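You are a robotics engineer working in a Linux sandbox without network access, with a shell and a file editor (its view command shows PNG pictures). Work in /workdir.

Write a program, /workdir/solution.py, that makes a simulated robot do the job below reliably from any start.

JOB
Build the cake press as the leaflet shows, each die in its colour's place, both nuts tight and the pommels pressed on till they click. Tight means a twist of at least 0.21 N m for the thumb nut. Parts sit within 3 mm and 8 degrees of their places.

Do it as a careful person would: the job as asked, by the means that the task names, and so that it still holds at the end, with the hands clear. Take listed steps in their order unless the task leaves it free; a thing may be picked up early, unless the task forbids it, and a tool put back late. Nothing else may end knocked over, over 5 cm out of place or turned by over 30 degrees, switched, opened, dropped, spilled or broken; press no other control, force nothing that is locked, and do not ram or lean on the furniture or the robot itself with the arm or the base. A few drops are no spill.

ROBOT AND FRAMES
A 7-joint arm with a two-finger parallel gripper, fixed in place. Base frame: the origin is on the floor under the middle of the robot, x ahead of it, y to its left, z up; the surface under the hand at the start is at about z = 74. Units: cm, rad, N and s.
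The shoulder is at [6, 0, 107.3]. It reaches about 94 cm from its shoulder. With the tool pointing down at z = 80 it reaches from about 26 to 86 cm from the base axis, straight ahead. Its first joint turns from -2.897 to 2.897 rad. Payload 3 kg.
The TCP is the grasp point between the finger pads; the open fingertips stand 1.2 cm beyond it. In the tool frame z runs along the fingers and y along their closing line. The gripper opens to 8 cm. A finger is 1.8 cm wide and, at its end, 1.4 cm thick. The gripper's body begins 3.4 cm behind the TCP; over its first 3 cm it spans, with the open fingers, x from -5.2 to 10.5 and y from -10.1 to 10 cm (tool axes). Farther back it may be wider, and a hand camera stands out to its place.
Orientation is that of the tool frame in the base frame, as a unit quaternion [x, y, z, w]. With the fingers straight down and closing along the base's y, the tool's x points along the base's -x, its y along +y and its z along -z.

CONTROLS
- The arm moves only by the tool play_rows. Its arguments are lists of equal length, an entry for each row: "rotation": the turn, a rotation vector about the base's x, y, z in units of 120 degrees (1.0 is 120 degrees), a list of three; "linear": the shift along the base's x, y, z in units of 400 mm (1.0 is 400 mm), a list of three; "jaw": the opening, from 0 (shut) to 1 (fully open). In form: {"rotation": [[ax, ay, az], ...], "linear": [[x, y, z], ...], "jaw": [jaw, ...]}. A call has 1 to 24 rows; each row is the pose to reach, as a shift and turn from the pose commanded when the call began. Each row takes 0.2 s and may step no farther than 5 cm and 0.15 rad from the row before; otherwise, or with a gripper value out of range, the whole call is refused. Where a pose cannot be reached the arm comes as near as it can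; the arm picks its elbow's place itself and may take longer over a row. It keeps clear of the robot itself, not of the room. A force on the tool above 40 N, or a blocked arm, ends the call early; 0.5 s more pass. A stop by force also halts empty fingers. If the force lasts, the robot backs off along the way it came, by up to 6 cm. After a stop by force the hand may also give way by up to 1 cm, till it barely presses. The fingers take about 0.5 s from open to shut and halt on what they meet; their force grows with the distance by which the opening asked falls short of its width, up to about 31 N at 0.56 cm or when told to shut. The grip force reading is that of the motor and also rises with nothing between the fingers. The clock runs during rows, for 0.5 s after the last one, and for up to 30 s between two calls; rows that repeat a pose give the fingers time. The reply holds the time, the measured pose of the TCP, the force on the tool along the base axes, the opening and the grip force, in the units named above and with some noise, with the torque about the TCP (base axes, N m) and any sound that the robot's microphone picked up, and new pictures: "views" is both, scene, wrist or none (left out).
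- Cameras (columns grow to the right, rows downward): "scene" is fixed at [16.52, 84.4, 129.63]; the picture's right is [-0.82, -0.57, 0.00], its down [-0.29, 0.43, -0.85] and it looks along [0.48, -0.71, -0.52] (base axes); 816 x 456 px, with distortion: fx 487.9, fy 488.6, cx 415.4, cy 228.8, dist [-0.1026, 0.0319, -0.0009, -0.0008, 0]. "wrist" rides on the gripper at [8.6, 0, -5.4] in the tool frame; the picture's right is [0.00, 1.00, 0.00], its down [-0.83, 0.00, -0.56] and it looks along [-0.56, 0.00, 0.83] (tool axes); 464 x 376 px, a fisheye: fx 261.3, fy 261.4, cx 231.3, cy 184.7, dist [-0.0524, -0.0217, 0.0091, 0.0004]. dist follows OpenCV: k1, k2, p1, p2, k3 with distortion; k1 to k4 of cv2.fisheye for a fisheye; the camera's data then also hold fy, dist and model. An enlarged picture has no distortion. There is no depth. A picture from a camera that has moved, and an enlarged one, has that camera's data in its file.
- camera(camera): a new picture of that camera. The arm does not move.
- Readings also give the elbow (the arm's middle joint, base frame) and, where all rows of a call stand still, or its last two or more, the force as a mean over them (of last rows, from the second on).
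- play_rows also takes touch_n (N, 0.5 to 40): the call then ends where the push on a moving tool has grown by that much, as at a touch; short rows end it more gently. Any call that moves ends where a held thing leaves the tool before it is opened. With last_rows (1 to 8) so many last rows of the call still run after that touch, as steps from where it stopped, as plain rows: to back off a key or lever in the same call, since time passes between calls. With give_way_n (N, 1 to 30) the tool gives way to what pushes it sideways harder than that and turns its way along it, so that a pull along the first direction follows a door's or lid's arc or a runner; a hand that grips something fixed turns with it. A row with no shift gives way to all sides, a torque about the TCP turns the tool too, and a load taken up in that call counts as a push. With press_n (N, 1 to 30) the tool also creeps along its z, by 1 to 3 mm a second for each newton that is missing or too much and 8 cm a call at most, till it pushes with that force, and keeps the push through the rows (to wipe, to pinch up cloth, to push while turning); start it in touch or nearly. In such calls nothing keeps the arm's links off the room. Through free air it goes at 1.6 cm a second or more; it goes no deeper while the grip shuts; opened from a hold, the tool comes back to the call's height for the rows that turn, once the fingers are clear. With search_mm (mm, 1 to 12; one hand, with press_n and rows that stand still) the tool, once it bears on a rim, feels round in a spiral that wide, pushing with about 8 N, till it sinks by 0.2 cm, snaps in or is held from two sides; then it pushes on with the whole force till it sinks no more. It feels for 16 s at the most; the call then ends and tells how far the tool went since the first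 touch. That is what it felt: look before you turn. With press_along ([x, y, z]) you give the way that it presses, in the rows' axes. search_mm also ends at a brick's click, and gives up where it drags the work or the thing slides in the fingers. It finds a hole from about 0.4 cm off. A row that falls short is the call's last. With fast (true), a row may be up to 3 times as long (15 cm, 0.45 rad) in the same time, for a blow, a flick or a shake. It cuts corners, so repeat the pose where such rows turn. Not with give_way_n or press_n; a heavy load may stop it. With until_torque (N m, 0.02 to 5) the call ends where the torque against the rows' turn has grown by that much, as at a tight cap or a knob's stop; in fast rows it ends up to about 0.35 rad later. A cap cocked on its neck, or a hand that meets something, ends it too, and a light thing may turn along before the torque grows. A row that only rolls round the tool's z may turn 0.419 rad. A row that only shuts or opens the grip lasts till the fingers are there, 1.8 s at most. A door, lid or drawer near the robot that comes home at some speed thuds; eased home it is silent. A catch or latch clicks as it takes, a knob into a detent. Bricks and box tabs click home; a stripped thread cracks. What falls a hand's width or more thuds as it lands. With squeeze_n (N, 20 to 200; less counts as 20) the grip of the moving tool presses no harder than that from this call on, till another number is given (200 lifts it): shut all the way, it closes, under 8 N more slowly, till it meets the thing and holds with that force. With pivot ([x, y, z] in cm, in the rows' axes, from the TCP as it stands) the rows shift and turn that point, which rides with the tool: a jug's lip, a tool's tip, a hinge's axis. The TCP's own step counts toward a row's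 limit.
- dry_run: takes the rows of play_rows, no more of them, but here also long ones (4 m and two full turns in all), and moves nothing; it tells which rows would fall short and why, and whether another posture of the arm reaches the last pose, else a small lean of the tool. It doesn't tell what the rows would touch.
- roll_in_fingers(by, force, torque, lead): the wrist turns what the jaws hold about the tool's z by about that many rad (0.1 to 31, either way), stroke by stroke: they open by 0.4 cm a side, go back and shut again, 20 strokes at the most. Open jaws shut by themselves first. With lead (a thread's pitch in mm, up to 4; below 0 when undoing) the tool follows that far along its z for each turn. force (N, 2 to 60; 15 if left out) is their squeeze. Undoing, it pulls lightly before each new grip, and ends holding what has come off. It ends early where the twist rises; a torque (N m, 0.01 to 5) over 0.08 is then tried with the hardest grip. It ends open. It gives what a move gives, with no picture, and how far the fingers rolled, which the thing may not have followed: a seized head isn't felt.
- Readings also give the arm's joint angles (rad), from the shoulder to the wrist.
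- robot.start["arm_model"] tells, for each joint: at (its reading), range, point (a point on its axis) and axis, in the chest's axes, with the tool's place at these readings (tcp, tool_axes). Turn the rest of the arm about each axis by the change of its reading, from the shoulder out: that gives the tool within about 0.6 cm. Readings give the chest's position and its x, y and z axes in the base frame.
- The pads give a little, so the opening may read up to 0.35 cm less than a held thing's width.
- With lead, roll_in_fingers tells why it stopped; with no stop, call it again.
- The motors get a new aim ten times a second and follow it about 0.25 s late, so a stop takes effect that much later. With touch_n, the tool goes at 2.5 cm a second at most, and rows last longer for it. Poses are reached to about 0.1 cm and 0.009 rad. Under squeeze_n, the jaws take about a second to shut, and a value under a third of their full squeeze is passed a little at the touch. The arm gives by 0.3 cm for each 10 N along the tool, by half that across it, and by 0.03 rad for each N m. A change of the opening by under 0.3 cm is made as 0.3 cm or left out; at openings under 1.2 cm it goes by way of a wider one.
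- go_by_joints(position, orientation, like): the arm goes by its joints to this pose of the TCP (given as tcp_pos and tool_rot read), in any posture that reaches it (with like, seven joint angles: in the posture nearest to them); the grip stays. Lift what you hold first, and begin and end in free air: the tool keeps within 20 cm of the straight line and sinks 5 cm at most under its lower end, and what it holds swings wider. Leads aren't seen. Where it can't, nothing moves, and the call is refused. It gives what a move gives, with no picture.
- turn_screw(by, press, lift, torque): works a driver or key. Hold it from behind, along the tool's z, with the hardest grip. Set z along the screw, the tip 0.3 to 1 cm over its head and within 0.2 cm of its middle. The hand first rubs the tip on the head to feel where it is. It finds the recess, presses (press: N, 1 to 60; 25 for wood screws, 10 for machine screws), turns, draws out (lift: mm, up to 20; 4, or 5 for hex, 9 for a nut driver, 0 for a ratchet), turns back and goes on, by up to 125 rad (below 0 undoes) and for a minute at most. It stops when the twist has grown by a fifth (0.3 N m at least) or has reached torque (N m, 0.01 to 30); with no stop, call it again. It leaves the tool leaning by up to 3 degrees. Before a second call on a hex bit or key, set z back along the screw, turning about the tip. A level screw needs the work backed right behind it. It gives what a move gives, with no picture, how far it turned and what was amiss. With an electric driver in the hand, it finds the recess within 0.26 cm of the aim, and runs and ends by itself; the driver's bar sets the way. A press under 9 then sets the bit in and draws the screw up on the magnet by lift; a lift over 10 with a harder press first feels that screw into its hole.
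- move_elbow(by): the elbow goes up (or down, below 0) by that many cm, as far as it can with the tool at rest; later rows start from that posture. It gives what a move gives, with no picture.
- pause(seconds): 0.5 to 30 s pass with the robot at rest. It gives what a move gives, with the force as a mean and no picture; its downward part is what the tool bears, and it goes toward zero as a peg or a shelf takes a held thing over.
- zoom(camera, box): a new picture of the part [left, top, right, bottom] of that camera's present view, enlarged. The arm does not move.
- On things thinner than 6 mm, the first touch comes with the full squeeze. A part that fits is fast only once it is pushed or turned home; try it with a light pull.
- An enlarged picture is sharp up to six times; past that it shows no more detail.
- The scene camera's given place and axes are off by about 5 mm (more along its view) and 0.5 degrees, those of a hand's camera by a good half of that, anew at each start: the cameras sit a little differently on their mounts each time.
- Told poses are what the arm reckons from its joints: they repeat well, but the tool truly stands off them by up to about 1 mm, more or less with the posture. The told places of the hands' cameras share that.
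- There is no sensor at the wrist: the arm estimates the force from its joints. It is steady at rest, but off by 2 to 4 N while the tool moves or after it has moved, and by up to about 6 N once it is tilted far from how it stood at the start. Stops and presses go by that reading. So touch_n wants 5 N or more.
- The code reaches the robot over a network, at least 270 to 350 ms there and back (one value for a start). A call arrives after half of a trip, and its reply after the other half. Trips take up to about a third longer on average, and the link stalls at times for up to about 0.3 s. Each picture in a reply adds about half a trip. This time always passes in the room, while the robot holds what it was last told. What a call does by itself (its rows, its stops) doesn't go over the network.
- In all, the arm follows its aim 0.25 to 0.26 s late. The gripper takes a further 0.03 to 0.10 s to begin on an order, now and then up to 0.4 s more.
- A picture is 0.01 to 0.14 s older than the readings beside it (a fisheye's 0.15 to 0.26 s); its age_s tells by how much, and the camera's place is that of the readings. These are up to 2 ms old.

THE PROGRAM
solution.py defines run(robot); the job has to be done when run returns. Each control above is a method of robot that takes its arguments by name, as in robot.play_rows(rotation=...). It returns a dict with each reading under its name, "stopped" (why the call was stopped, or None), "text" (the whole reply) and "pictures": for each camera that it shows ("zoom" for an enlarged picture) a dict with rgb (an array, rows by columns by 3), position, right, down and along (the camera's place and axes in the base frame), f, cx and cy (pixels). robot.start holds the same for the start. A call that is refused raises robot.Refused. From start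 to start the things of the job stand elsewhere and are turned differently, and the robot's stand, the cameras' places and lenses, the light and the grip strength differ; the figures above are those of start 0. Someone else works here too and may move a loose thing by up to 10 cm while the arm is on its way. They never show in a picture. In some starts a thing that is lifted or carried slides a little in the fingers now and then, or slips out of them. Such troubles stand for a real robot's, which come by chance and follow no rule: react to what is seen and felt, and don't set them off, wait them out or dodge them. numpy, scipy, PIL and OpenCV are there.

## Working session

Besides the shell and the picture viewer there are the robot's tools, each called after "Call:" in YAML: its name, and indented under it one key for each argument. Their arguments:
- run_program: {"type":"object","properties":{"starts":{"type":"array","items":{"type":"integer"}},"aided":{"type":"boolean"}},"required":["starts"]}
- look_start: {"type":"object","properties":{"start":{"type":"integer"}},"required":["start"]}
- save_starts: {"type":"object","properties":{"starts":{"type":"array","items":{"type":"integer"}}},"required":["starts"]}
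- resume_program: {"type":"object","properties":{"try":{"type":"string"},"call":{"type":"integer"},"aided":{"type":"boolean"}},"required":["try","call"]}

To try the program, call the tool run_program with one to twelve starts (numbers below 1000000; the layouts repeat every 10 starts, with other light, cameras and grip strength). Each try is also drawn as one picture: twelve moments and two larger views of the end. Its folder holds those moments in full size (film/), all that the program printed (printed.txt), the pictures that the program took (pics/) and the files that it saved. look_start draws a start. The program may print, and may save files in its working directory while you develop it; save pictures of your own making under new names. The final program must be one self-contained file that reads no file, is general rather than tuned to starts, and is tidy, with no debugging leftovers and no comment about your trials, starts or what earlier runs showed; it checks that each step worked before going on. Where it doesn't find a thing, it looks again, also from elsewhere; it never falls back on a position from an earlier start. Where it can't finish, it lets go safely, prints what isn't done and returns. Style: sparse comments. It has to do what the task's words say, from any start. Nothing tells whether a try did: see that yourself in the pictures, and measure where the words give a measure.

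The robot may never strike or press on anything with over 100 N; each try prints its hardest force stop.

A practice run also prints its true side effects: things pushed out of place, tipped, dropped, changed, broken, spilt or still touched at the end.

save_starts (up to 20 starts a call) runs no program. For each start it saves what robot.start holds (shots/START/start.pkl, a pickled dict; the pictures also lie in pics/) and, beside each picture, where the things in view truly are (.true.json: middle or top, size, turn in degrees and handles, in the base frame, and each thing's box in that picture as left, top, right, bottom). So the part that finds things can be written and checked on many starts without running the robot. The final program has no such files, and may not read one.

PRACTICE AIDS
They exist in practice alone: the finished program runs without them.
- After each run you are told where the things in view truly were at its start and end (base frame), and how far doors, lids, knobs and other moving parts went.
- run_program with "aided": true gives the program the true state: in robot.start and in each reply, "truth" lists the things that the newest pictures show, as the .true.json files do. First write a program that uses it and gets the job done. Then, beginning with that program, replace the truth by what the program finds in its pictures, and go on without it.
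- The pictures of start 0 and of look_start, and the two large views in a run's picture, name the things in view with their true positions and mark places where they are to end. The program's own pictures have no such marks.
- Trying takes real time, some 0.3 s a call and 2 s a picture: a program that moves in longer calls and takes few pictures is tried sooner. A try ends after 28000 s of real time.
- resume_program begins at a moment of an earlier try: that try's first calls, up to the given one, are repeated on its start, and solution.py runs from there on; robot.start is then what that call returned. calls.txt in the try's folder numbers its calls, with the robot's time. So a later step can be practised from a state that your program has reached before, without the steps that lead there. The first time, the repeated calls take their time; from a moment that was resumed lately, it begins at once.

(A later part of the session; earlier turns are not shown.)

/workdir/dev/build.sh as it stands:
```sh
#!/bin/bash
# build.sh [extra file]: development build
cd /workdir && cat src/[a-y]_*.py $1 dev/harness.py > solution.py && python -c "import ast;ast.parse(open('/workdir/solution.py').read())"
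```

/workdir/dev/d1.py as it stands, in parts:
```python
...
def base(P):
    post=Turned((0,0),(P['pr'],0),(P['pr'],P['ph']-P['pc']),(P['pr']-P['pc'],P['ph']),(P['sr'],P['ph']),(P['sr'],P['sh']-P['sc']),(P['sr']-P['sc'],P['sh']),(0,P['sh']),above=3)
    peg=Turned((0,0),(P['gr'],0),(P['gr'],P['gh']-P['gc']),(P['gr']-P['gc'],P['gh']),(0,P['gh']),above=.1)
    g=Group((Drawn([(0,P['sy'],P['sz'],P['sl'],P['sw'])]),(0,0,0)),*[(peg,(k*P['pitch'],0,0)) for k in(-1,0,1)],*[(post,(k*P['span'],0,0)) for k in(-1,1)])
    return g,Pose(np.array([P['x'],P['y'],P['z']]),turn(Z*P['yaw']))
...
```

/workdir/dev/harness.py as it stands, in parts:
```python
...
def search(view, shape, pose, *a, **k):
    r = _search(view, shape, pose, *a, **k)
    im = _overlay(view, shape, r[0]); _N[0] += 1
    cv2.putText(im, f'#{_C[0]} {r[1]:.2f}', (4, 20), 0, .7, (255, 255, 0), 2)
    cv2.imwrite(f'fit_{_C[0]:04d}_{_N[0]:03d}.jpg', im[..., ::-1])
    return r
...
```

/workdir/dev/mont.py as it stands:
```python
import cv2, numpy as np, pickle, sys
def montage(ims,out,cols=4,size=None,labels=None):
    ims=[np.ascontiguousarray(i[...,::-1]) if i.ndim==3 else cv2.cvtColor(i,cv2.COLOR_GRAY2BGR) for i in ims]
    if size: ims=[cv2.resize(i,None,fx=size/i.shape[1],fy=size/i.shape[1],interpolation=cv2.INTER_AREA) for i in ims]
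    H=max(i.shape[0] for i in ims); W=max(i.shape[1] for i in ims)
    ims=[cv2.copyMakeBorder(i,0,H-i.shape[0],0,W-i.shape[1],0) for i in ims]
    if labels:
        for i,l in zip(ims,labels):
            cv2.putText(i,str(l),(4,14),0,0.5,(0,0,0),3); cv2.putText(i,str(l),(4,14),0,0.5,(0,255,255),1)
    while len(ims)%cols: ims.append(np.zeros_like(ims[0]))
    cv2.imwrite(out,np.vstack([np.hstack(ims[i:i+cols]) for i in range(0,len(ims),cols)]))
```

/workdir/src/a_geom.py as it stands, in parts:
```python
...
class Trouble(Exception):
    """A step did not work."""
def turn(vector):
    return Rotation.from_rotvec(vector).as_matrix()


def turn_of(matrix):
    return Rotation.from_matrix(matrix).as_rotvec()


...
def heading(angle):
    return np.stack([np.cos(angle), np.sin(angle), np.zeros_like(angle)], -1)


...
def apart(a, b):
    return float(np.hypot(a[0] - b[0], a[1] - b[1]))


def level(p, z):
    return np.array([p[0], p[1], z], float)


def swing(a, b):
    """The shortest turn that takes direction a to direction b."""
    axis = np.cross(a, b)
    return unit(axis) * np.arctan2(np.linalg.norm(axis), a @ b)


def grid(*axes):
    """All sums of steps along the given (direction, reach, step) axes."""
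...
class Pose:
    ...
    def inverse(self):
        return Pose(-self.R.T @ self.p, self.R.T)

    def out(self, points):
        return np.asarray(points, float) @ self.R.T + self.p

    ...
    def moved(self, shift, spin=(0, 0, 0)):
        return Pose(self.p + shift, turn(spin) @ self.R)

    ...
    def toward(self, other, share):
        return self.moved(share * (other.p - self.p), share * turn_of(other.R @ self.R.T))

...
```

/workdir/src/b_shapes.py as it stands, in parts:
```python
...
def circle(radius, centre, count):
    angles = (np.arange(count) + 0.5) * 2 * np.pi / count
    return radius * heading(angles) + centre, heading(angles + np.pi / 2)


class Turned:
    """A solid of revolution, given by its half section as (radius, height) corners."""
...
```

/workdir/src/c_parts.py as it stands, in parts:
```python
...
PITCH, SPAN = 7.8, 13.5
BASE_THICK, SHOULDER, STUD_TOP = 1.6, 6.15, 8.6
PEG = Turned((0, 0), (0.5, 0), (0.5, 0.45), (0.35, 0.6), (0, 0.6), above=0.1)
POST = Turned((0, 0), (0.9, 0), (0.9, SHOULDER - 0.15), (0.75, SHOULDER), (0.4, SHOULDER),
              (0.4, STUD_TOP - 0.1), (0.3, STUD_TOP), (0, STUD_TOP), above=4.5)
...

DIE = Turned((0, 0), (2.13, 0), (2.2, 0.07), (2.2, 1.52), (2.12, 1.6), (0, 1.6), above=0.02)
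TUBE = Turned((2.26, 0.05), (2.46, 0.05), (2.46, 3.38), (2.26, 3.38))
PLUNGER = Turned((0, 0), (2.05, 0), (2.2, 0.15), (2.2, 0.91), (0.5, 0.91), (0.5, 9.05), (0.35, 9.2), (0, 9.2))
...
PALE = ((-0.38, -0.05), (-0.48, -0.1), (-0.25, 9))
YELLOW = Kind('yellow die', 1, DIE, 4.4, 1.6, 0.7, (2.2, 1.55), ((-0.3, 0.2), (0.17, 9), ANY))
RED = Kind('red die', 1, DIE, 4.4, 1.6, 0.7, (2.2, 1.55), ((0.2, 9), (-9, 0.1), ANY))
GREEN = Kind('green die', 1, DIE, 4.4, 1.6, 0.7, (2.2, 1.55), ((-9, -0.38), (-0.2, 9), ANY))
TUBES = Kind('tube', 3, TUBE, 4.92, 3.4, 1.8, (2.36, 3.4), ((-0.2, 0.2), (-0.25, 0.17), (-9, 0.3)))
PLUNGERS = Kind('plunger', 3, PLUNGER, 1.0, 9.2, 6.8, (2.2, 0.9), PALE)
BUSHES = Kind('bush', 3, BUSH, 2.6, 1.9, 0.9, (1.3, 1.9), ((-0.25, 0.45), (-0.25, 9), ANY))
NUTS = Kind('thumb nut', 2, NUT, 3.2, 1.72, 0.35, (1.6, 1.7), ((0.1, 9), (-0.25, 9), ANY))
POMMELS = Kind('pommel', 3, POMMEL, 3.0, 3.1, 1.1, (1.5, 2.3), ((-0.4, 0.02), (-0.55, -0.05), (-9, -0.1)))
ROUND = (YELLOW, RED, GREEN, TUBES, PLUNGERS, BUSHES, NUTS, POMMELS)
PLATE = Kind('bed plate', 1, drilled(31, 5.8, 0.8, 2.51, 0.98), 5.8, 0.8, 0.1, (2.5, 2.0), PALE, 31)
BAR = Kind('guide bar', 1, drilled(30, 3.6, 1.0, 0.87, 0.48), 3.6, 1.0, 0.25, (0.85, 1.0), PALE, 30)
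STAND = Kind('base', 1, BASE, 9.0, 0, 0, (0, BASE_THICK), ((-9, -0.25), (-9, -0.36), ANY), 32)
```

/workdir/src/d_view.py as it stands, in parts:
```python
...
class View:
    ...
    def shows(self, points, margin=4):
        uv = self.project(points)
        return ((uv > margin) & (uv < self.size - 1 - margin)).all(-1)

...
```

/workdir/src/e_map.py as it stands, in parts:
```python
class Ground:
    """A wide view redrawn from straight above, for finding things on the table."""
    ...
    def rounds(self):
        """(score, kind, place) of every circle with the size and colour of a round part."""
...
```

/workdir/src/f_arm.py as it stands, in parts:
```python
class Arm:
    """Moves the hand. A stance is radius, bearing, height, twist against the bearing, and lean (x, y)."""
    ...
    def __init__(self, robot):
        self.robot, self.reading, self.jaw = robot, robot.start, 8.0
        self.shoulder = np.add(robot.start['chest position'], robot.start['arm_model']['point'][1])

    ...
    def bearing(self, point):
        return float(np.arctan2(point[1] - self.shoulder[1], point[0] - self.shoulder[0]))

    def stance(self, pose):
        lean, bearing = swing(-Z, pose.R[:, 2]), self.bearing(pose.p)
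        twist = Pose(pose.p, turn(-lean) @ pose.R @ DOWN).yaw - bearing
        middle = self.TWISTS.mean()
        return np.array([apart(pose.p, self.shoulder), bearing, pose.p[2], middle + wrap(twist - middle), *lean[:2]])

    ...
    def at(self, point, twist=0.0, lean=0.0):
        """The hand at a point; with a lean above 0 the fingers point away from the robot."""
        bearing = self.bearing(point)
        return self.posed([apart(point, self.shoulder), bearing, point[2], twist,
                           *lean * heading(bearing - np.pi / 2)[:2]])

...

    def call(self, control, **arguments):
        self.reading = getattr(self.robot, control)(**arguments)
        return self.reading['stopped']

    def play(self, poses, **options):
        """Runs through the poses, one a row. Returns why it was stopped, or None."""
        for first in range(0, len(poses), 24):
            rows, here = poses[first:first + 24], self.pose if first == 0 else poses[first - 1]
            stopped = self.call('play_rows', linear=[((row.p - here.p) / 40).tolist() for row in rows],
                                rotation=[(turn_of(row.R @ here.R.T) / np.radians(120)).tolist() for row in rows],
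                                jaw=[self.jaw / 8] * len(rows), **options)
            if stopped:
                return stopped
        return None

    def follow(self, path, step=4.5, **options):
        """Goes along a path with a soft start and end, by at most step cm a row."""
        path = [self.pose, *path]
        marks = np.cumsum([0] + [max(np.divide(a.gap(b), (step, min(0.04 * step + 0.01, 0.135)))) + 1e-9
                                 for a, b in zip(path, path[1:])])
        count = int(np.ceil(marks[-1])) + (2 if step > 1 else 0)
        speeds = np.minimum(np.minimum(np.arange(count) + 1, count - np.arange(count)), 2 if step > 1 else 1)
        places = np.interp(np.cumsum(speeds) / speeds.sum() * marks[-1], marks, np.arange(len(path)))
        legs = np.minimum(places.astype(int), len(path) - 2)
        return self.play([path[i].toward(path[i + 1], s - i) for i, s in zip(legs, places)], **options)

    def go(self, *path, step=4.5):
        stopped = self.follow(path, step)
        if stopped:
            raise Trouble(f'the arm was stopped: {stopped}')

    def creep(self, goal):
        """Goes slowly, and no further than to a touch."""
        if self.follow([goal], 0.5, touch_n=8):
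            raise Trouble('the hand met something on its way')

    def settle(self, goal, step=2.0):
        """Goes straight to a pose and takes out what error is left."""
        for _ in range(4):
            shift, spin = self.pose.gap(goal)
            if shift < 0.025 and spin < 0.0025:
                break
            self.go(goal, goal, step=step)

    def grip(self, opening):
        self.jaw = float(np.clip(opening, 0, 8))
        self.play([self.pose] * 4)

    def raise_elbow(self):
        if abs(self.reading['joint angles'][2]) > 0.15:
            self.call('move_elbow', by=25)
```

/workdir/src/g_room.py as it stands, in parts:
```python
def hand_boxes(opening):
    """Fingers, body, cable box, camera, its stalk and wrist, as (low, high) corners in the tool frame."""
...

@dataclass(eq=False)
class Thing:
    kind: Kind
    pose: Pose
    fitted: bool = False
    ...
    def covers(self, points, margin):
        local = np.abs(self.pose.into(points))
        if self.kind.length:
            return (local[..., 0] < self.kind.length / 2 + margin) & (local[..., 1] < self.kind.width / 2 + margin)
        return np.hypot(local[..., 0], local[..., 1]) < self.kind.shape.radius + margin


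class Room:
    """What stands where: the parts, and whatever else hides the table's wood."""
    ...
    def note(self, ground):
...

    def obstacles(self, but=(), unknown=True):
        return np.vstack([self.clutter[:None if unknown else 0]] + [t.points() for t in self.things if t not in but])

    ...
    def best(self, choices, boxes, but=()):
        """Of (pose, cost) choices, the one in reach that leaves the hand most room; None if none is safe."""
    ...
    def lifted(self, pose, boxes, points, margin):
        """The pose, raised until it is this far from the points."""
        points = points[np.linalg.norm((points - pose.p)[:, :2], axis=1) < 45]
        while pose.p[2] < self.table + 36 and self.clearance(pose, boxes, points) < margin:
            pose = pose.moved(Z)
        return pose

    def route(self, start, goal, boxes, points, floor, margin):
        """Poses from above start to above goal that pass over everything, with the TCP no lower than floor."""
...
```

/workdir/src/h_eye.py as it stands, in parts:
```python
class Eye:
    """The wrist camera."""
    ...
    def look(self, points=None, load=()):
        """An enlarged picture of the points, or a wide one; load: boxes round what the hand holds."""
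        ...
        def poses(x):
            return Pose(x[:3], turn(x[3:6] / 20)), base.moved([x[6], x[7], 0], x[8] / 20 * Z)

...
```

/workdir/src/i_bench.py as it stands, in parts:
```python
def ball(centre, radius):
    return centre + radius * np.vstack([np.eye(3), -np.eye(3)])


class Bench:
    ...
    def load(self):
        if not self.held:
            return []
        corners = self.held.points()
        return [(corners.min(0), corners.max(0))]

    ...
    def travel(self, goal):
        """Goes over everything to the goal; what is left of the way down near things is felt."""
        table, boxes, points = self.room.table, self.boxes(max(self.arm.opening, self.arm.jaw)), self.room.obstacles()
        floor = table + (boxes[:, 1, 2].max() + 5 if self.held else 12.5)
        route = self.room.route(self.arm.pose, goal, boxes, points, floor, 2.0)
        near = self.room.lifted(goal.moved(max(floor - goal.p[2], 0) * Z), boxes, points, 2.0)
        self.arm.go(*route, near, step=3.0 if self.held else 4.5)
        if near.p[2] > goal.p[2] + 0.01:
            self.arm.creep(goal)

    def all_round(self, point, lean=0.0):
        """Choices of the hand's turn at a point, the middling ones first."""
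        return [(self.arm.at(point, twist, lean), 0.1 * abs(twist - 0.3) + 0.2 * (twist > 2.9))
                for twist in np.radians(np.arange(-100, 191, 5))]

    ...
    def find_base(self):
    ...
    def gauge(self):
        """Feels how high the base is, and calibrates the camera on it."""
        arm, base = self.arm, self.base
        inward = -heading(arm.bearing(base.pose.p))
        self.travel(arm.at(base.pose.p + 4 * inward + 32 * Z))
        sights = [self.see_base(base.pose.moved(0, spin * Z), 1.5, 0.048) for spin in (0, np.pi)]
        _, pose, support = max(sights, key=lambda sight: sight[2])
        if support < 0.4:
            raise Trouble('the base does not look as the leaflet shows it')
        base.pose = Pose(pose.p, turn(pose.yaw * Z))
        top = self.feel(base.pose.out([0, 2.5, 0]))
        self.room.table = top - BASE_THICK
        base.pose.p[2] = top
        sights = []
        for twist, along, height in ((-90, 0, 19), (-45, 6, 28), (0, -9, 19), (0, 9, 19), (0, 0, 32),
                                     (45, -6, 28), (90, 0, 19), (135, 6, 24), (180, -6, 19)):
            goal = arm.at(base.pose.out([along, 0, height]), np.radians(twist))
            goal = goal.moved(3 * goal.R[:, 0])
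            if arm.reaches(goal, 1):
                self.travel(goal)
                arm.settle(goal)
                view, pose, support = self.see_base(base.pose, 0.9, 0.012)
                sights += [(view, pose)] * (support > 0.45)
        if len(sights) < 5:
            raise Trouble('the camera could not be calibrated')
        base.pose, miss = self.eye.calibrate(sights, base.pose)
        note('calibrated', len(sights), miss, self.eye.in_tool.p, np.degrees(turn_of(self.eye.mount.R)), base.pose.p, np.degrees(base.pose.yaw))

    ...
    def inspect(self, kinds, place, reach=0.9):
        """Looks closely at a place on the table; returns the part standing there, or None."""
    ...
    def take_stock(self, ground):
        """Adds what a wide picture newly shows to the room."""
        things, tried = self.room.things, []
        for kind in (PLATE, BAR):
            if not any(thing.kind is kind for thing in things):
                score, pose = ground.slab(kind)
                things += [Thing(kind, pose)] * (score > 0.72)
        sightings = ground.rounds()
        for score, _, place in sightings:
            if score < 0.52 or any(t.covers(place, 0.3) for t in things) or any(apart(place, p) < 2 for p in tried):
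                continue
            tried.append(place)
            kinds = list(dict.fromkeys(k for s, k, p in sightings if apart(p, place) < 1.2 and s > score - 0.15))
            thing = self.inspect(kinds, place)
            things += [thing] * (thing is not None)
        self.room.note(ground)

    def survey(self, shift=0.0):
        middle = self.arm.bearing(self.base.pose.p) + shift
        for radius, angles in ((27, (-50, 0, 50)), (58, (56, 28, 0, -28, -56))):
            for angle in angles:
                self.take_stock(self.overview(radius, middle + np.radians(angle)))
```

```bash
cd /workdir && python - <<'E'
s=open('src/f_arm.py').read()
s=s.replace("""        self.shoulder = np.add""","""        self.aim = self.pose
        self.shoulder = np.add""")
i=s.index('    def call('); j=s.index('    def follow(')
s=s[:i]+'''    def call(self, control, **arguments):
        self.reading = getattr(self.robot, control)(**arguments)
        self.aim = self.pose
        return self.reading['stopped']

    def play(self, poses, **options):
        """Runs through the poses, one a row. Returns why it was stopped, or None."""
        for first in range(0, len(poses), 24):
            rows, aim = poses[first:first + 24], self.aim
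            stopped = self.call('play_rows', linear=[((row.p - aim.p) / 40).tolist() for row in rows],
                                rotation=[(turn_of(row.R @ aim.R.T) / np.radians(120)).tolist() for row in rows],
                                jaw=[self.jaw / 8] * len(rows), **options)
            if stopped:
                return stopped
            # The joints move in small steps, so a reading only nudges the belief in what was commanded.
            if 'press_n' not in options:
                self.aim = rows[-1].toward(self.pose, 0.25 if first + 24 >= len(poses) else 0)
        return None

'''+s[j:]
s=s.replace("path = [self.pose, *path]","path = [self.aim, *path]")
i=s.index('    def settle('); j=s.index('    def grip(')
s=s[:i]+s[j:]
s=s.replace("self.play([self.pose] * 4)","self.play([self.aim] * 4)")
s=s.replace("> 0.15:\n            self.call('move_elbow'","> 0.45:\n            self.call('move_elbow'")
open('src/f_arm.py','w').write(s)
s=open('src/i_bench.py').read()
s=s.replace("                arm.settle(goal)\n","")
s=s.replace("self.room.route(self.arm.pose,","self.room.route(self.arm.aim,")
s=s.replace('''        sightings = ground.rounds()
''','''        sightings = ground.rounds()
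        for thing in [t for t in things if t.kind in ROUND and not t.fitted and ground.view.shows(t.points(), 12).all()]:
            if not any(kind is thing.kind and apart(place, thing.pose.p) < 1 for _, kind, place in sightings):
                if not self.inspect([thing.kind], thing.pose.p):
                    things.remove(thing)
''')
open('src/i_bench.py','w').write(s)
E
cat > src/j_handle.py <<'E'


class Handler(Bench):
    """Picks parts up and sets them down."""

    def refind(self, thing):
        """Looks over the place where a part was last seen, and returns it as it stands now."""
        room, place = self.room, thing.pose.p
        radius = np.clip(apart(place, self.arm.shoulder) - 9, 30, 72)
        spot = level(self.arm.shoulder + radius * heading(self.arm.bearing(place)), room.table + 27)
        self.travel(room.lifted(self.arm.at(spot), self.boxes(), room.obstacles(), 3))
        self.arm.raise_elbow()
        ground = Ground(self.eye.look(), room.table)
        if thing.kind.length:
            room.things.remove(thing)
        self.take_stock(ground)
        return min(self.loose(thing.kind), key=lambda t: apart(t.pose.p, place), default=None)

    def loose(self, kind):
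        return [thing for thing in self.room.things if thing.kind is kind and not thing.fitted]

    def gape(self, kind):
        return min(kind.width + (2.2 if kind is PLUNGERS else 1.5), 8)

    def grasp_for(self, thing):
        """The hand's pose for a part: upright if the arm reaches, else leaning as little as it can."""
        kind, arm = thing.kind, self.arm
        point = thing.pose.p + (kind.tips + 1.2) * Z
        boxes = hand_boxes(self.gape(kind))
        if kind.length:
            for lean in (0, 0.06, 0.12):
                twists = thing.pose.yaw - arm.bearing(point) + np.pi * np.arange(-2, 3)
                grasp = self.room.best([(arm.at(point, t, lean), 0.1 * abs(t - 0.3)) for t in twists if -2 < t < 3.5],
                                       boxes, [thing])
                if grasp:
                    return grasp
            return None
        grasp = self.room.best(self.all_round(point), boxes, [thing])
        for lean in np.radians([8, -8, 15, -15, 22, -22, 30, 37, 44, 50]):
            if grasp:
                break
            centre = thing.pose.p + max(kind.tips + 0.9, 0.2 + 1.2 * np.cos(lean) + 0.9 * abs(np.sin(lean))) * Z
            grasp = self.room.best([(arm.at(centre, twist, lean), 0.3 * twist) for twist in (0, np.pi)], boxes, [thing])
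        return grasp

    def sight(self, thing, reach):
        """Fits a part that stands on the table in a close picture."""
        kind, pose = thing.kind, thing.pose
        view = self.eye.look(np.vstack([thing.points() + shift for shift in ball(0 * Z, reach + 0.3)]))
        spins = [a * Z for a in np.arange(-4, 5) * 0.012] if kind.length else [0 * Z]
        return search(view, kind.shape, pose, [1, 1, 0.1, 0, 0, 0.04 * bool(kind.length)],
                      [(X, reach), (Y, reach)], 0.12 if kind.length else 0.07, spins=spins)

    def pick(self, thing):
        arm, kind = self.arm, thing.kind
        arm.jaw = self.gape(kind)
        for rise, reach in ((9, 1.3), (1.2, 0.5)) if kind.length else ((1.2, 0.9),):
            grasp = self.grasp_for(thing)
            if not grasp:
                raise Trouble(f'the hand cannot get at the {kind.name}')
            back = Pose(-(kind.height - kind.tips + rise) * Z)
            self.travel(grasp @ back)
            pose, support = self.sight(thing, reach)
            note('sight', kind.name, support, pose.p - thing.pose.p, np.degrees(pose.yaw - thing.pose.yaw), np.degrees(arm.stance(grasp)[3:]))
            if support < 0.45:
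                raise Trouble(f'the {kind.name} is no longer where it was seen')
            grasp, thing.pose = pose @ thing.pose.inverse() @ grasp, pose
        arm.go(grasp @ back, step=1)
        arm.creep(grasp)
        arm.grip(0)
        note('grip', arm.opening, arm.reading['grasp_force'])
        if not -0.4 < arm.opening - kind.width < 0.2:
            arm.grip(self.gape(kind))
            arm.creep(grasp @ back)
            raise Trouble(f'the grasp missed the {kind.name}')
        inside = arm.pose.inverse() @ thing.pose
        self.held = Thing(kind, inside.moved(-(inside.p[1] - 0) * Y))
        self.room.things.remove(thing)
        arm.creep(grasp.moved(1.5 * Z))
        self.check_hold()

    def check_hold(self):
        """Measures how the part sits in the fingers."""
        arm, held = self.arm, self.held
        kind, hand = held.kind, arm.pose
        if arm.opening < kind.width - 0.5:
            raise Trouble(f'the {kind.name} has slipped out of the fingers')
        points = held.points()
        view = self.eye.look(hand.out(np.vstack([points + shift for shift in ball(0 * Z, 0.5)])))
        spread = [0.3, 0.1, 0.3, 0.01, 0.06, 0.02 * bool(kind.length)]
        pose, support = search(view, kind.shape, hand @ held.pose, spread, [(hand.R[:, 0], 0.5), (hand.R[:, 2], 0.5)],
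                               0.06, hand.R)
        inside = hand.inverse() @ pose
        note('hold', kind.name, support, inside.p, inside.p - held.pose.p, np.degrees(turn_of(inside.R @ held.pose.R.T)), arm.opening)
        if support < 0.4:
            raise Trouble(f'the {kind.name} does not sit right in the fingers')
        held.pose = inside

    def holding(self, pose):
        """The hand's pose that puts the held part at this pose."""
        return pose @ self.held.pose.inverse()

    def let_go(self, fitted):
        arm, held = self.arm, self.held
        thing = Thing(held.kind, arm.pose @ held.pose, fitted)
        self.held = None
        self.room.things.append(thing)
        arm.grip(min(arm.opening + 1.2, 8))
        arm.creep(arm.aim @ Pose(-(held.kind.height - held.kind.tips + 0.8) * Z))
        return thing
E
cat > src/k_job.py <<'E'


@dataclass
class Step:
    """One part going on; heights are those of its underside over the base's top."""
    kind: Kind
    along: float
    seat: float
    entry: float
    target: object = None
    target_at: float = 0.0


def leaflet():
    stations, stem_top = (0, -PITCH, PITCH), RED.height + PLUNGERS.height
    bar_top = SHOULDER + BAR.height
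    return [Step(PLATE, 0, 0, STUD_TOP),
            *(Step(kind, x, 0, PLATE.height, PEG) for kind, x in zip((RED, YELLOW, GREEN), stations)),
            *(Step(TUBES, x, 0, RED.height, DIE_TOP) for x in stations),
            *(Step(PLUNGERS, x, RED.height, TUBES.height, TUBE_TOP) for x in stations),
            Step(BAR, 0, SHOULDER, stem_top),
            *(Step(BUSHES, x, bar_top - 1.0, stem_top, STEM_TOP, RED.height) for x in stations),
            *(Step(NUTS, x, bar_top, STUD_TOP, STUD) for x in (-SPAN, SPAN)),
            *(Step(POMMELS, x, stem_top - 1.5, stem_top, STEM_TOP, RED.height) for x in stations)]


class Builder(Handler):

    def seat_of(self, step):
        return self.base.pose @ Pose(np.array([step.along, 0, step.seat]))

    def turned_for(self, step):
        """The held part's pose on its seat, turned so that the hand has most room."""
        seat, held = self.seat_of(step), self.held
        if held.kind.length:
            choices = [seat.moved(0, spin * Z) for spin in (0, np.pi)]
        else:
            choices = [seat.moved(0, spin * Z) for spin in np.radians(np.arange(0, 360, 5))]
        hands = [self.holding(pose) for pose in choices]
        twists = [self.arm.stance(hand)[3] for hand in hands]
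        boxes = hand_boxes(min(held.kind.width + 1.2, 8))
        but = [t for t in self.room.things if t.fitted and not t.kind.length and t.covers(seat.p, 0)]
        hand = self.room.best([(h, 0.1 * abs(t - 0.3) + 0.2 * (t > 2.9)) for h, t in zip(hands, twists)], boxes, but)
        if not hand:
            raise Trouble(f'the hand has no room to fit the {held.kind.name}')
        return hand @ held.pose

    def aim_round(self, step):
        """Measures, from just beside it, where a round part has to go."""
        seat = self.turned_for(step)
        hand = self.holding(seat.moved((step.entry - step.seat + 2.5) * Z))
        hand = hand.moved(-4.5 * hand.R[:, 0])
        self.travel(self.room.lifted(hand, self.boxes(), self.room.obstacles(unknown=False), 2.0))
        target = self.base.pose @ Pose(np.array([step.along, 0, step.target_at]))
        centre = level(target.p, self.base.pose.p[2] + step.entry)
        view = self.eye.look(ball(centre, min(step.target.radius, step.kind.width / 2) + 0.9), self.load())
        pose, support = search(view, step.target, target, [0.5, 0.5, 0.05, 0, 0, 0], [(X, 0.45), (Y, 0.45)], 0.04)
        note('target', step.kind.name, support, self.base.pose.R.T @ (pose.p - target.p), np.degrees(self.arm.stance(hand)[3]))
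        if support < 0.4:
            raise Trouble(f'the seat of the {step.kind.name} is not as expected')
        return seat.moved(pose.p - target.p)

    def aim_long(self, step):
        return self.turned_for(step)

    def height(self):
        return (self.arm.pose @ self.held.pose).p[2] - self.base.pose.p[2]

    def lower(self, step, seat):
        """Brings the held part down onto its seat until it touches; returns how far above the seat that is."""
        arm = self.arm
        self.travel(self.holding(seat.moved((step.entry - step.seat + 1.0) * Z)))
        self.check_hold()
        arm.go(self.holding(seat.moved((step.entry - step.seat + 0.35) * Z)), step=0.4)
        stopped = arm.follow([self.holding(seat.moved(-0.3 * Z))], 0.12, touch_n=6)
        note('lowered', step.kind.name, bool(stopped), self.height() - step.seat, (arm.pose @ self.held.pose).p - seat.p, arm.reading['wrist_force'])
        return self.height() - step.seat

    def fetch(self, kind):
        near = min(self.loose(kind), key=lambda t: apart(t.pose.p, self.base.pose.p))
        self.pick(self.refind(near))
        if self.held.pose.R[2, 2] > -0.998:
            self.bring_near()

    def bring_near(self):
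        """Sets a part that was taken with a leaning hand down where the upright hand can take it."""
        arm, room, held = self.arm, self.room, self.held
        start = arm.stance(arm.pose)
        lean = np.linalg.norm(start[4:]) * np.sign(arm.pose.R[:, 2] @ heading(start[1]))
        part = arm.pose @ held.pose
        points = room.obstacles()
        choices = []
        for shift in grid((X, 30, 2), (Y, 30, 2)):
            place = level(part.p + shift, room.table)
            free = np.linalg.norm((points - place)[:, :2], axis=1).min()
            if 36 < apart(place, arm.shoulder) < 76 and free > 5.5 and room.on_wood(place, 5):
                spin = arm.bearing(place) - arm.bearing(part.p)
                upright = Pose(place, turn(spin * Z) @ turn(swing(part.R[:, 2], Z)) @ part.R)
                choices.append((self.holding(upright), 0.03 * np.linalg.norm(shift) - 0.1 * min(free, 10)))
        hand = room.best(sorted(choices, key=lambda c: c[1])[:40], hand_boxes(self.gape(held.kind)))
        if not hand:
            raise Trouble(f'there is no free place for the {held.kind.name}')
        self.travel(hand.moved(1.5 * Z))
        upright = hand @ held.pose
        self.check_hold()
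        arm.follow([self.holding(upright.moved(-0.5 * Z))], 0.1, touch_n=5)
        note('set down', (arm.pose @ held.pose).p, lean)
        thing = self.let_go(False)
        thing.pose = Pose(level(thing.pose.p, room.table))
        self.pick(thing)

    def fit_part(self, step):
        self.fetch(step.kind)
        seat = self.aim_long(step) if step.kind.length else self.aim_round(step)
        gap = self.lower(step, seat)
        if step.kind in (NUTS, POMMELS):
            raise Trouble('stop')
        if gap > 0.2:
            raise Trouble(f'the {step.kind.name} did not go home')
        thing = self.let_go(True)
        thing.pose = seat
E
python - <<'E'
s=open('/workdir/src/c_parts.py').read()
s=s.replace('''

@dataclass(eq=False)
class Kind''','''
# What shows of a seat from above.
DIE_TOP, TUBE_TOP = Turned(*DIE.section, above=1.0), Turned(*TUBE.section, above=3.0)
STEM_TOP, STUD = Turned(*PLUNGER.section, above=8.0), Turned(*POST.section, above=7.4)


@dataclass(eq=False)
class Kind''')
open('/workdir/src/c_parts.py','w').write(s)
s=open('/workdir/src/g_room.py').read()
s=s.replace('''    def obstacles(''','''    def on_wood(self, place, radius):
        cells = np.rint((circle(radius, place, 12)[0] - self.cells[0, 0]) / self.CELL).astype(int)
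        return self.wood[cells[:, 1], cells[:, 0]].all()

    def obstacles(''')
open('/workdir/src/g_room.py','w').write(s)
E
cat > dev/t_job.py <<'E'

_KINDS = {k.name: k for k in (*ROUND, PLATE, BAR, STAND)}
def _dump(b, name):
    import pickle
    th = lambda t: (t.kind.name, t.pose.p, t.pose.R, t.fitted)
    pickle.dump(dict(mount=(b.eye.mount.p, b.eye.mount.R), axes=b.eye.axes, lens=(b.eye.lens, b.eye.distortion, b.eye.size), table=b.room.table, things=[th(t) for t in b.room.things],
        held=th(b.held) if b.held else None, seen=b.room.seen, wood=b.room.wood, clutter=b.room.clutter, aim=(b.arm.aim.p, b.arm.aim.R), jaw=b.arm.jaw, shoulder=b.arm.shoulder), open(name, 'wb'))
    note('checkpoint', name)
def _load(robot, name, cls):
    import pickle
    d = pickle.load(open(name, 'rb')); th = lambda t: Thing(_KINDS[t[0]], Pose(t[1], t[2]), t[3])
    b = cls.__new__(cls); a = b.arm = Arm.__new__(Arm); e = b.eye = Eye.__new__(Eye)
    a.robot, a.reading, a.jaw, a.aim, a.shoulder = robot, robot.start, d['jaw'], Pose(*d['aim']), d['shoulder']
    if 'tcp_pos' not in a.reading: a.reading = robot.pause(seconds=0.5)
    e.arm, e.axes, e.mount = a, d['axes'], Pose(*d['mount']); e.lens, e.distortion, e.size = d['lens']
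    r = b.room = Room(a, d['table']); r.things = [th(t) for t in d['things']]; r.seen, r.wood, r.clutter = d['seen'], d['wood'], d['clutter']
    b.base = [t for t in r.things if t.kind is STAND][0]; b.held = th(d['held']) if d['held'] else None
    return b
RESUME = None
def run(robot):
    if RESUME:
        b = _load(robot, RESUME[0], Builder)
    else:
        b = Builder(robot)
        b.find_base(); b.gauge(); b.survey()
    for i, step in enumerate(leaflet()):
        if RESUME and i < RESUME[1]: continue
        _dump(b, f'state{i:02d}.pkl')
        try: b.fit_part(step)
        except Trouble as e:
            note('TROUBLE', e); _dump(b, 'trouble.pkl'); robot.camera(camera='scene'); break
E
dev/build.sh dev/t_job.py
```

```text
(no output)
```

Call:
run_program:
  starts: [0]

```text
start 0: the program ran to its end; ended at 207 s after 113 calls; force stops 0; side effects: none; picture: runs/010_start0/film.png
truly, at the start (base frame, cm): press base middle [59.4, 6.5, 79.1], turned -95.0 degrees; bed plate middle [73.3, 0.0, 75.6], turned -87.0 degrees; guide bar middle [48.0, 5.5, 74.5], turned 83.0 degrees; yellow pattern die middle [39.5, 42.6, 74.8], turned 155.0 degrees; forming tube middle [52.6, 36.4, 75.7], turned -101.0 degrees; plunger middle [65.3, -23.6, 78.6], turned 165.0 degrees; guide bush middle [55.3, -27.7, 74.9], turned -119.0 degrees; red pattern die middle [79.7, 43.9, 74.8], turned 19.0 degrees; forming tube middle [63.1, 30.4, 75.7], turned 12.0 degrees; plunger middle [59.8, -15.5, 78.6], turned 20.0 degrees; guide bush middle [80.3, -11.4, 74.9], turned -107.0 degrees; green pattern die middle [33.5, 16.7, 74.8], turned -57.0 degrees; forming tube middle [62.4, 39.7, 75.7], turned 26.0 degrees; plunger middle [48.2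, -33.8, 78.6], turned 166.0 degrees; guide bush middle [50.7, -16.1, 74.9], turned -150.0 degrees; black pommel middle [76.6, -25.6, 75.4], turned -15.0 degrees
truly, at the end (base frame, cm): press base middle [59.4, 6.5, 79.1], turned -95.0 degrees; bed plate middle [59.4, 6.5, 76.0], turned -95.0 degrees; guide bar middle [48.0, 5.5, 74.5], turned 83.0 degrees; yellow pattern die middle [39.5, 42.6, 74.8], turned 155.0 degrees; forming tube middle [52.6, 36.4, 75.7], turned -101.0 degrees; plunger middle [65.3, -23.6, 78.6], turned 165.0 degrees; guide bush middle [55.3, -27.7, 74.9], turned -119.0 degrees; red pattern die middle [75.7, 14.0, 75.4], turned 1.0 degrees; forming tube middle [63.1, 30.4, 75.7], turned 12.0 degrees; plunger middle [59.8, -15.5, 78.6], turned 20.0 degrees; guide bush middle [80.3, -11.4, 74.9], turned -107.0 degrees; green pattern die middle [33.5, 16.7, 74.8], turned -57.0 degrees; forming tube middle [62.4, 39.7, 75.7], turned 26.0 degrees; plunger middle [48.2, -33.8, 78.6], turned 166.0 degrees; guide bush middle [50.7, -16.1, 74.9], turned -150.0 degrees; black pommel middle [76.6, -25.6, 75.4], turned -15.0 degrees
```

```bash
cd /workdir/runs/010_start0 && grep -v inspect log.txt | cut -c1-160
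```

```text
#12 feel stopped in row 20: the force on the tool changed by as much as was asked; the commanded pose now lies on the row's line, as far along as the tool got [
#31 calibrated 9 0.027 [8.486 0.002 -5.03] [0.092 0.255 -0.152] [59.341 6.625 75.6] -94.695
#68 checkpoint state00.pkl
#73 sight bed plate 0.994 [0.42 0.066 0.002] 1.035 [91.894 0 -0]
#76 sight bed plate 0.977 [-0.011 -0.022 0.019] -0.037 [92.873 0 -0]
#79 grip 5.73 30.2
#81 hold bed plate 0.941 [0.023 0.004 1.346] [0.001 0.004 0.008] [0.007 0.096 -0.04] 5.73
#84 hold bed plate 0.902 [0.02 0.011 1.35] [-0.003 0.007 0.004] [-0.088 -0.085 -0.037] 5.73
#89 lowered bed plate True 0.01 [0.036 -0.018 0.01] [1 -0.2 2.2]
#91 checkpoint state01.pkl
#97 sight red die 0.726 [0.147 -0.078 0.021] 0 [180 15.458 -25.711]
#100 grip 4.28 31.4
#102 hold red die 0.863 [-0.834 -0.013 1.446] [0.021 -0.013 -0.004] [0.01 0.941 -0] 4.28
#105 hold red die 0.864 [-0.835 -0.01 1.443] [-0.001 0.003 -0.004] [-0.138 -0.056 0] 4.28
#106 set down [75.635 14.058 75.124] 0.521
#112 sight red die 0.278 [0.203 0.231 -0.076] 0 [15 0 -0]
#112 TROUBLE the red die is no longer where it was seen
#112 checkpoint trouble.pkl
#113 end 237.551 11.696
```

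```bash
cd /workdir/runs/010_start0 && cat > /workdir/dev/sheet.py <<'E'
import sys,glob,cv2,re
sys.path.insert(0,'/workdir/dev')
from mont import montage
d=sys.argv[1]; lo,hi=int(sys.argv[2]),int(sys.argv[3]); size=int(sys.argv[4]) if len(sys.argv)>4 else 400
fs=[f for f in sorted(glob.glob(d+'/fit_*.jpg')) if lo<=int(re.search(r'fit_(\d+)',f).group(1))<=hi]
montage([cv2.imread(f)[...,::-1] for f in fs],'/tmp/m0.png',min(len(fs),max(1,1650//size)),size=size)
E
python /workdir/dev/sheet.py . 69 113; ls pics | tail -5
```

```text
130_zoom.png
138_zoom.json
138_zoom.png
139_scene.json
139_scene.png
```

View /tmp/m0.png

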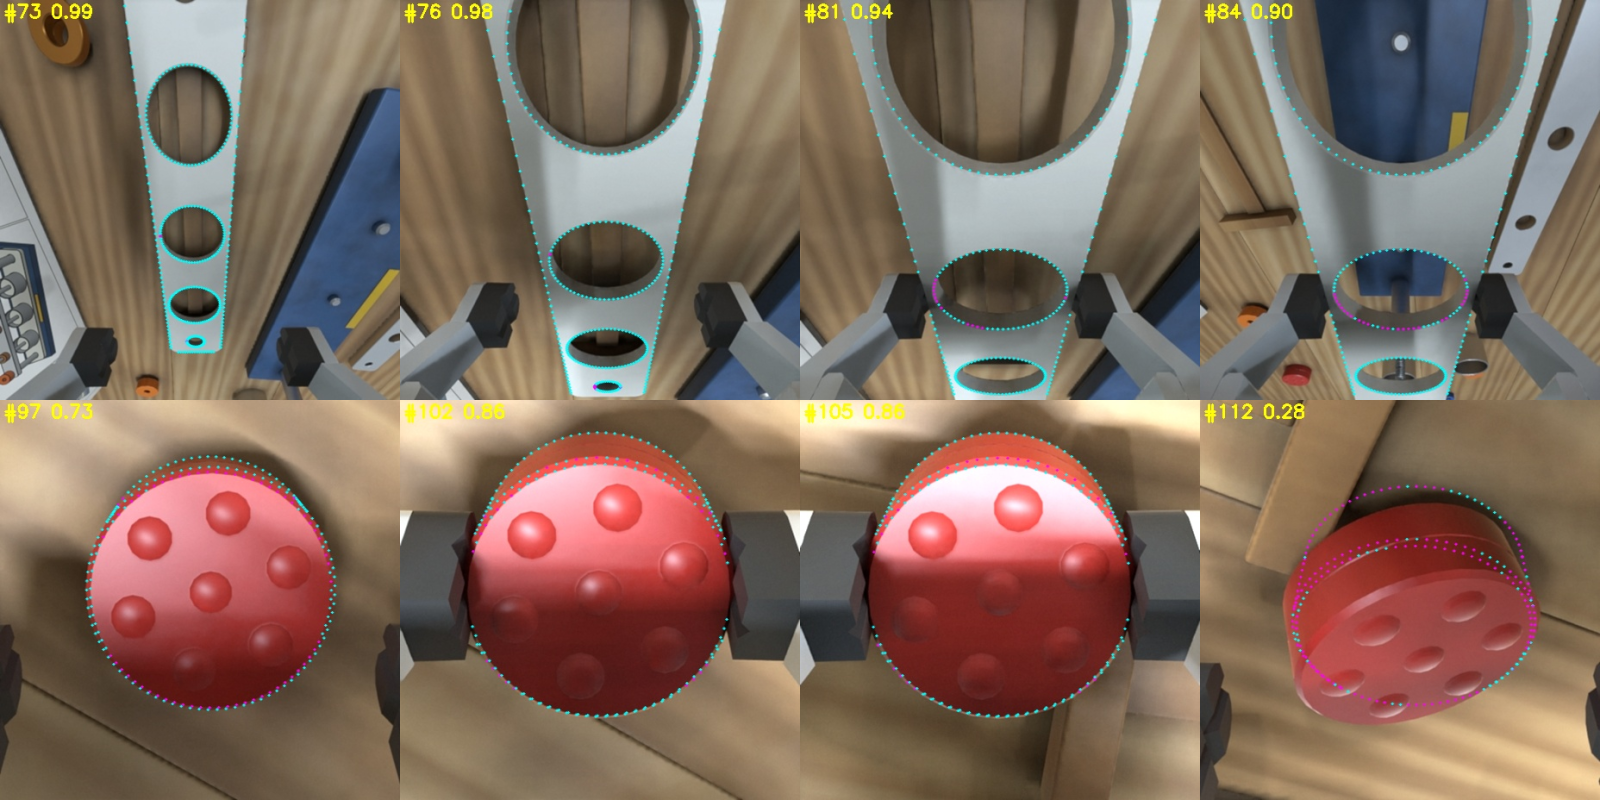

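```bash
cd /workdir && python - <<'E'
s=open('src/c_parts.py').read()
s+="REST = Kind('rest under the plate', 1, None, 8.5, 1.2, 0, (), (), 27)\n"
s=s.replace("(2.2, 1.52), (2.12, 1.6)","(2.2, 1.5), (2.1, 1.6)")
open('src/c_parts.py','w').write(s)
s=open('src/j_handle.py').read()
s=s.replace('''        self.room.things.remove(thing)
        arm.creep(grasp.moved(1.5 * Z))''','''        self.room.things.remove(thing)
        if kind is PLATE and thing.pose.p[2] > self.room.table + 0.6:
            self.room.things.append(Thing(REST, thing.pose.moved(-REST.height * Z), True))
        arm.creep(grasp.moved(1.5 * Z))''')
open('src/j_handle.py','w').write(s)
E
sed -i 's/(\*ROUND, PLATE, BAR, STAND)/(*ROUND, PLATE, BAR, STAND, REST)/' dev/t_job.py; dev/build.sh dev/t_job.py
```

```text
(no output)
```

Call:
run_program:
  starts: [0]

```text
start 0: the program ran to its end; ended at 214 s after 118 calls; force stops 0; side effects: cp die1 is still touched; picture: runs/011_start0/film.png
truly, at the start (base frame, cm): press base middle [59.4, 6.5, 79.1], turned -95.0 degrees; bed plate middle [73.3, 0.0, 75.6], turned -87.0 degrees; guide bar middle [48.0, 5.5, 74.5], turned 83.0 degrees; yellow pattern die middle [39.5, 42.6, 74.8], turned 155.0 degrees; forming tube middle [52.6, 36.4, 75.7], turned -101.0 degrees; plunger middle [65.3, -23.6, 78.6], turned 165.0 degrees; guide bush middle [55.3, -27.7, 74.9], turned -119.0 degrees; red pattern die middle [79.7, 43.9, 74.8], turned 19.0 degrees; forming tube middle [63.1, 30.4, 75.7], turned 12.0 degrees; plunger middle [59.8, -15.5, 78.6], turned 20.0 degrees; guide bush middle [80.3, -11.4, 74.9], turned -107.0 degrees; green pattern die middle [33.5, 16.7, 74.8], turned -57.0 degrees; forming tube middle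 [62.4, 39.7, 75.7], turned 26.0 degrees; plunger middle [48.2, -33.8, 78.6], turned 166.0 degrees; guide bush middle [50.7, -16.1, 74.9], turned -150.0 degrees; black pommel middle [76.6, -25.6, 75.4], turned -15.0 degrees
truly, at the end (base frame, cm): press base middle [59.4, 6.5, 79.1], turned -95.0 degrees; bed plate middle [59.4, 6.5, 76.0], turned -95.0 degrees; guide bar middle [48.0, 5.5, 74.5], turned 83.0 degrees; yellow pattern die middle [39.5, 42.6, 74.8], turned 155.0 degrees; forming tube middle [52.6, 36.4, 75.7], turned -101.0 degrees; plunger middle [65.3, -23.6, 78.6], turned 165.0 degrees; guide bush middle [55.3, -27.7, 74.9], turned -119.0 degrees; red pattern die middle [71.6, 37.9, 76.3], turned 18.0 degrees; forming tube middle [63.1, 30.4, 75.7], turned 12.0 degrees; plunger middle [59.8, -15.5, 78.6], turned 20.0 degrees; guide bush middle [80.3, -11.4, 74.9], turned -107.0 degrees; green pattern die middle [33.5, 16.7, 74.8], turned -57.0 degrees; forming tube middle [62.4, 39.7, 75.7], turned 26.0 degrees; plunger middle [48.2, -33.8, 78.6], turned 166.0 degrees; guide bush middle [50.7, -16.1, 74.9], turned -150.0 degrees; black pommel middle [76.6, -25.6, 75.4], turned -15.0 degrees
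```

```bash
cd /workdir/runs/011_start0 && grep -v inspect log.txt | cut -c1-140 | tail -n +10
```

```text
#91 checkpoint state01.pkl
#97 sight red die 0.848 [0.153 -0.018 0.047] 0 [180 15.45 -25.715]
#100 grip 4.28 31.1
#102 hold red die 0.935 [-0.853 -0.024 1.481] [-0.027 -0.024 -0.014] [0.013 0.425 -0] 4.28
#105 hold red die 0.93 [-0.853 -0.024 1.481] [0.001 0 -0] [0.02 0.002 0] 4.28
#106 set down [71.575 38.124 73.981] 0.521
#112 sight red die 0.91 [0.036 -0.013 -0.019] -0 [15 0 -0]
#115 grip 4.29 30.8
#117 hold red die 0.893 [0.068 -0.02 1.842] [0.019 -0.02 0.004] [-0.052 0.325 0] 4.29
#117 TROUBLE the hand has no room to fit the red die
#117 checkpoint trouble.pkl
#118 end 241.771 10.758
```

```bash
cd /workdir && python - <<'E'
s=open('src/c_parts.py').read()
s=s.replace("4.4, 1.6, 0.7,","4.4, 1.6, 0.88,")
open('src/c_parts.py','w').write(s)
s=open('src/k_job.py').read()
s=s.replace("if t.fitted and not t.kind.length and t.covers(seat.p, 0)]","if t.fitted and t.covers(seat.p, 0)]")
open('src/k_job.py','w').write(s)
E
sed -i "s#^RESUME = .*#RESUME = ('/workdir/runs/011_start0/state01.pkl', 1)#" dev/t_job.py; dev/build.sh dev/t_job.py; sed -n 88,93p runs/011_start0/calls.txt | cut -c1-200
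```

```text
88 151.9 s play_rows
89 153.9 s play_rows
90 155.7 s play_rows
91 157.4 s play_rows
92 160.9 s play_rows
93 161.2 s zoom
```

Call:
resume_program:
  try: "011_start0"
  call: 91

```text
start 0: the program ran to its end; ended at 290 s after 66 calls; force stops 0; side effects: none; picture: runs/012_start0/film.png
truly, at the start (base frame, cm): press base middle [59.4, 6.5, 79.1], turned -95.0 degrees; bed plate middle [73.3, 0.0, 75.6], turned -87.0 degrees; guide bar middle [48.0, 5.5, 74.5], turned 83.0 degrees; yellow pattern die middle [39.5, 42.6, 74.8], turned 155.0 degrees; forming tube middle [52.6, 36.4, 75.7], turned -101.0 degrees; plunger middle [65.3, -23.6, 78.6], turned 165.0 degrees; guide bush middle [55.3, -27.7, 74.9], turned -119.0 degrees; red pattern die middle [79.7, 43.9, 74.8], turned 19.0 degrees; forming tube middle [63.1, 30.4, 75.7], turned 12.0 degrees; plunger middle [59.8, -15.5, 78.6], turned 20.0 degrees; guide bush middle [80.3, -11.4, 74.9], turned -107.0 degrees; green pattern die middle [33.5, 16.7, 74.8], turned -57.0 degrees; forming tube middle [62.4, 39.7, 75.7], turned 26.0 degrees; plunger middle [48.2, -33.8, 78.6], turned 166.0 degrees; guide bush middle [50.7, -16.1, 74.9], turned -150.0 degrees; black pommel middle [76.6, -25.6, 75.4], turned -15.0 degrees
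truly, at the end (base frame, cm): press base middle [59.4, 6.5, 79.1], turned -95.0 degrees; bed plate middle [59.4, 6.5, 76.0], turned -95.0 degrees; guide bar middle [48.0, 5.5, 74.5], turned 83.0 degrees; yellow pattern die middle [60.1, 14.2, 76.4], turned 30.0 degrees; forming tube middle [52.6, 36.4, 75.7], turned -101.0 degrees; plunger middle [65.3, -23.6, 78.6], turned 165.0 degrees; red pattern die middle [59.5, 6.5, 76.4], turned -2.0 degrees; forming tube middle [63.1, 30.4, 75.7], turned 12.0 degrees; guide bush middle [80.3, -11.4, 74.9], turned -107.0 degrees; green pattern die middle [35.1, 16.6, 74.8], turned -54.0 degrees; forming tube middle [62.4, 39.7, 75.7], turned 26.0 degrees; black pommel middle [76.6, -25.6, 75.4], turned -15.0 degrees; black pommel middle [79.3, -33.8, 75.4], turned 112.0 degrees; thumb nut middle [51.2, 43.4, 74.8], turned -63.0 degrees; thumb nut middle [79.2, 26.0, 74.8], turned -98.0 degrees; plate rest middle [73.3, 0.0, 74.6], turned -87.0 degrees
```

```bash
cd /workdir/runs/012_start0 && grep -v inspect log.txt | cut -c1-140 | tail -n +8; tail -12 raw.txt | cut -c1-190; python /workdir/dev/sheet.py . 28 66 330
```

```text
#24 grip 4.24 31
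#26 hold red die 0.91 [0.089 -0.008 2.02] [0.049 -0.008 -0.021] [-0.105 0.381 -0] 4.24
#28 target red die 1 [0.031 0.028 0.109] 16.565
#31 hold red die 0.932 [0.101 -0.007 2.014] [0.012 0 -0.007] [-0.023 0.038 -0] 4.24
#33 lowered red die True 0.016 [0.031 0.035 -0.093] [0.7 -0.7 1]
#35 checkpoint state02.pkl
#40 sight yellow die 0.889 [0.183 0.037 0.048] -0 [15 0 -0]
#43 grip 4.23 30.3
#45 hold yellow die 0.918 [0.082 -0.014 2.065] [0.112 -0.014 -0.043] [-0.183 0.315 -0] 4.23
#47 target yellow die 0.937 [0.086 0.007 0.073] -68.409
#50 hold yellow die 0.912 [0.097 -0.025 2.062] [0.015 -0.011 -0.003] [0.108 0.2 0] 4.24
#52 lowered yellow die True 0.047 [-0.023 0.024 -0.026] [0.1 -1.1 2.3]
#54 checkpoint state03.pkl
#59 sight green die 0.844 [0.128 0.011 0.019] -0 [15 0 -0]
#62 grip 4.23 31.3
#64 hold green die 0.867 [0.074 -0.02 2.058] [0.046 -0.02 -0.008] [-0.141 0.451 -0] 4.23
#65 TROUBLE the arm was stopped: stopped in row 6: the held thing left the tool; the commanded pose is now the measured one
#65 checkpoint trouble.pkl
#66 end 318.015 3.191
#55 play_rows 16 {} 272.3 [31.57 15.7 100.96] [1.3 1.1 0.9] 5.44 0.2 [0.712 -0.754 -0.173 2.902 -0.145 0.988 0.112] None
#56 zoom 0 {'camera': 'wrist'} None
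#57 play_rows 7 {} 275.5 [33.24 16.76 86.51] [0.5 -0.2 1.1] 5.94 0.1 [0.791 -0.216 -0.288 2.974 -0.169 0.384 -0.147] None
#58 play_rows 18 {'touch_n': 8} 279.9 [33.29 16.76 77.92] [0.7 1.1 1.5] 5.94 0 [0.702 0.192 -0.063 2.918 0.318 0.037 -0.489] None
#59 zoom 0 {'camera': 'wrist'} None
#60 play_rows 1 {} 281.4 [33.4 16.72 77.94] [0.2 1.4 1.6] 5.94 0 [0.7 0.192 -0.065 2.916 0.316 0.038 -0.49] None
#61 play_rows 4 {'touch_n': 8} 283.1 [33.43 16.79 76.04] [0.9 0 1.4] 5.94 0 [0.609 0.279 0.031 2.892 0.34 -0.028 -0.515] None
#62 play_rows 4 {} 284.9 [33.43 16.79 76.05] [0.9 0.1 1.4] 4.23 31.3 [0.607 0.279 0.031 2.892 0.34 -0.028 -0.515] None
#63 play_rows 4 {'touch_n': 8} 286.6 [33.42 16.74 77.57] [0.7 0.2 0.7] 4.23 31.2 [0.709 0.211 -0.054 2.906 0.394 0.028 -0.548] None
#64 zoom 0 {'camera': 'wrist'} None
#65 play_rows 15 {} 288.9 [41.64 15.32 81.11] [0 0.4 1.7] 0 24.2 [0.782 0.168 -0.325 2.744 0.227 0.248 -0.6] stopped in row 6: the held thing left the tool; the commanded pose is now the mea
#66 camera 0 {'camera': 'scene'} None
```

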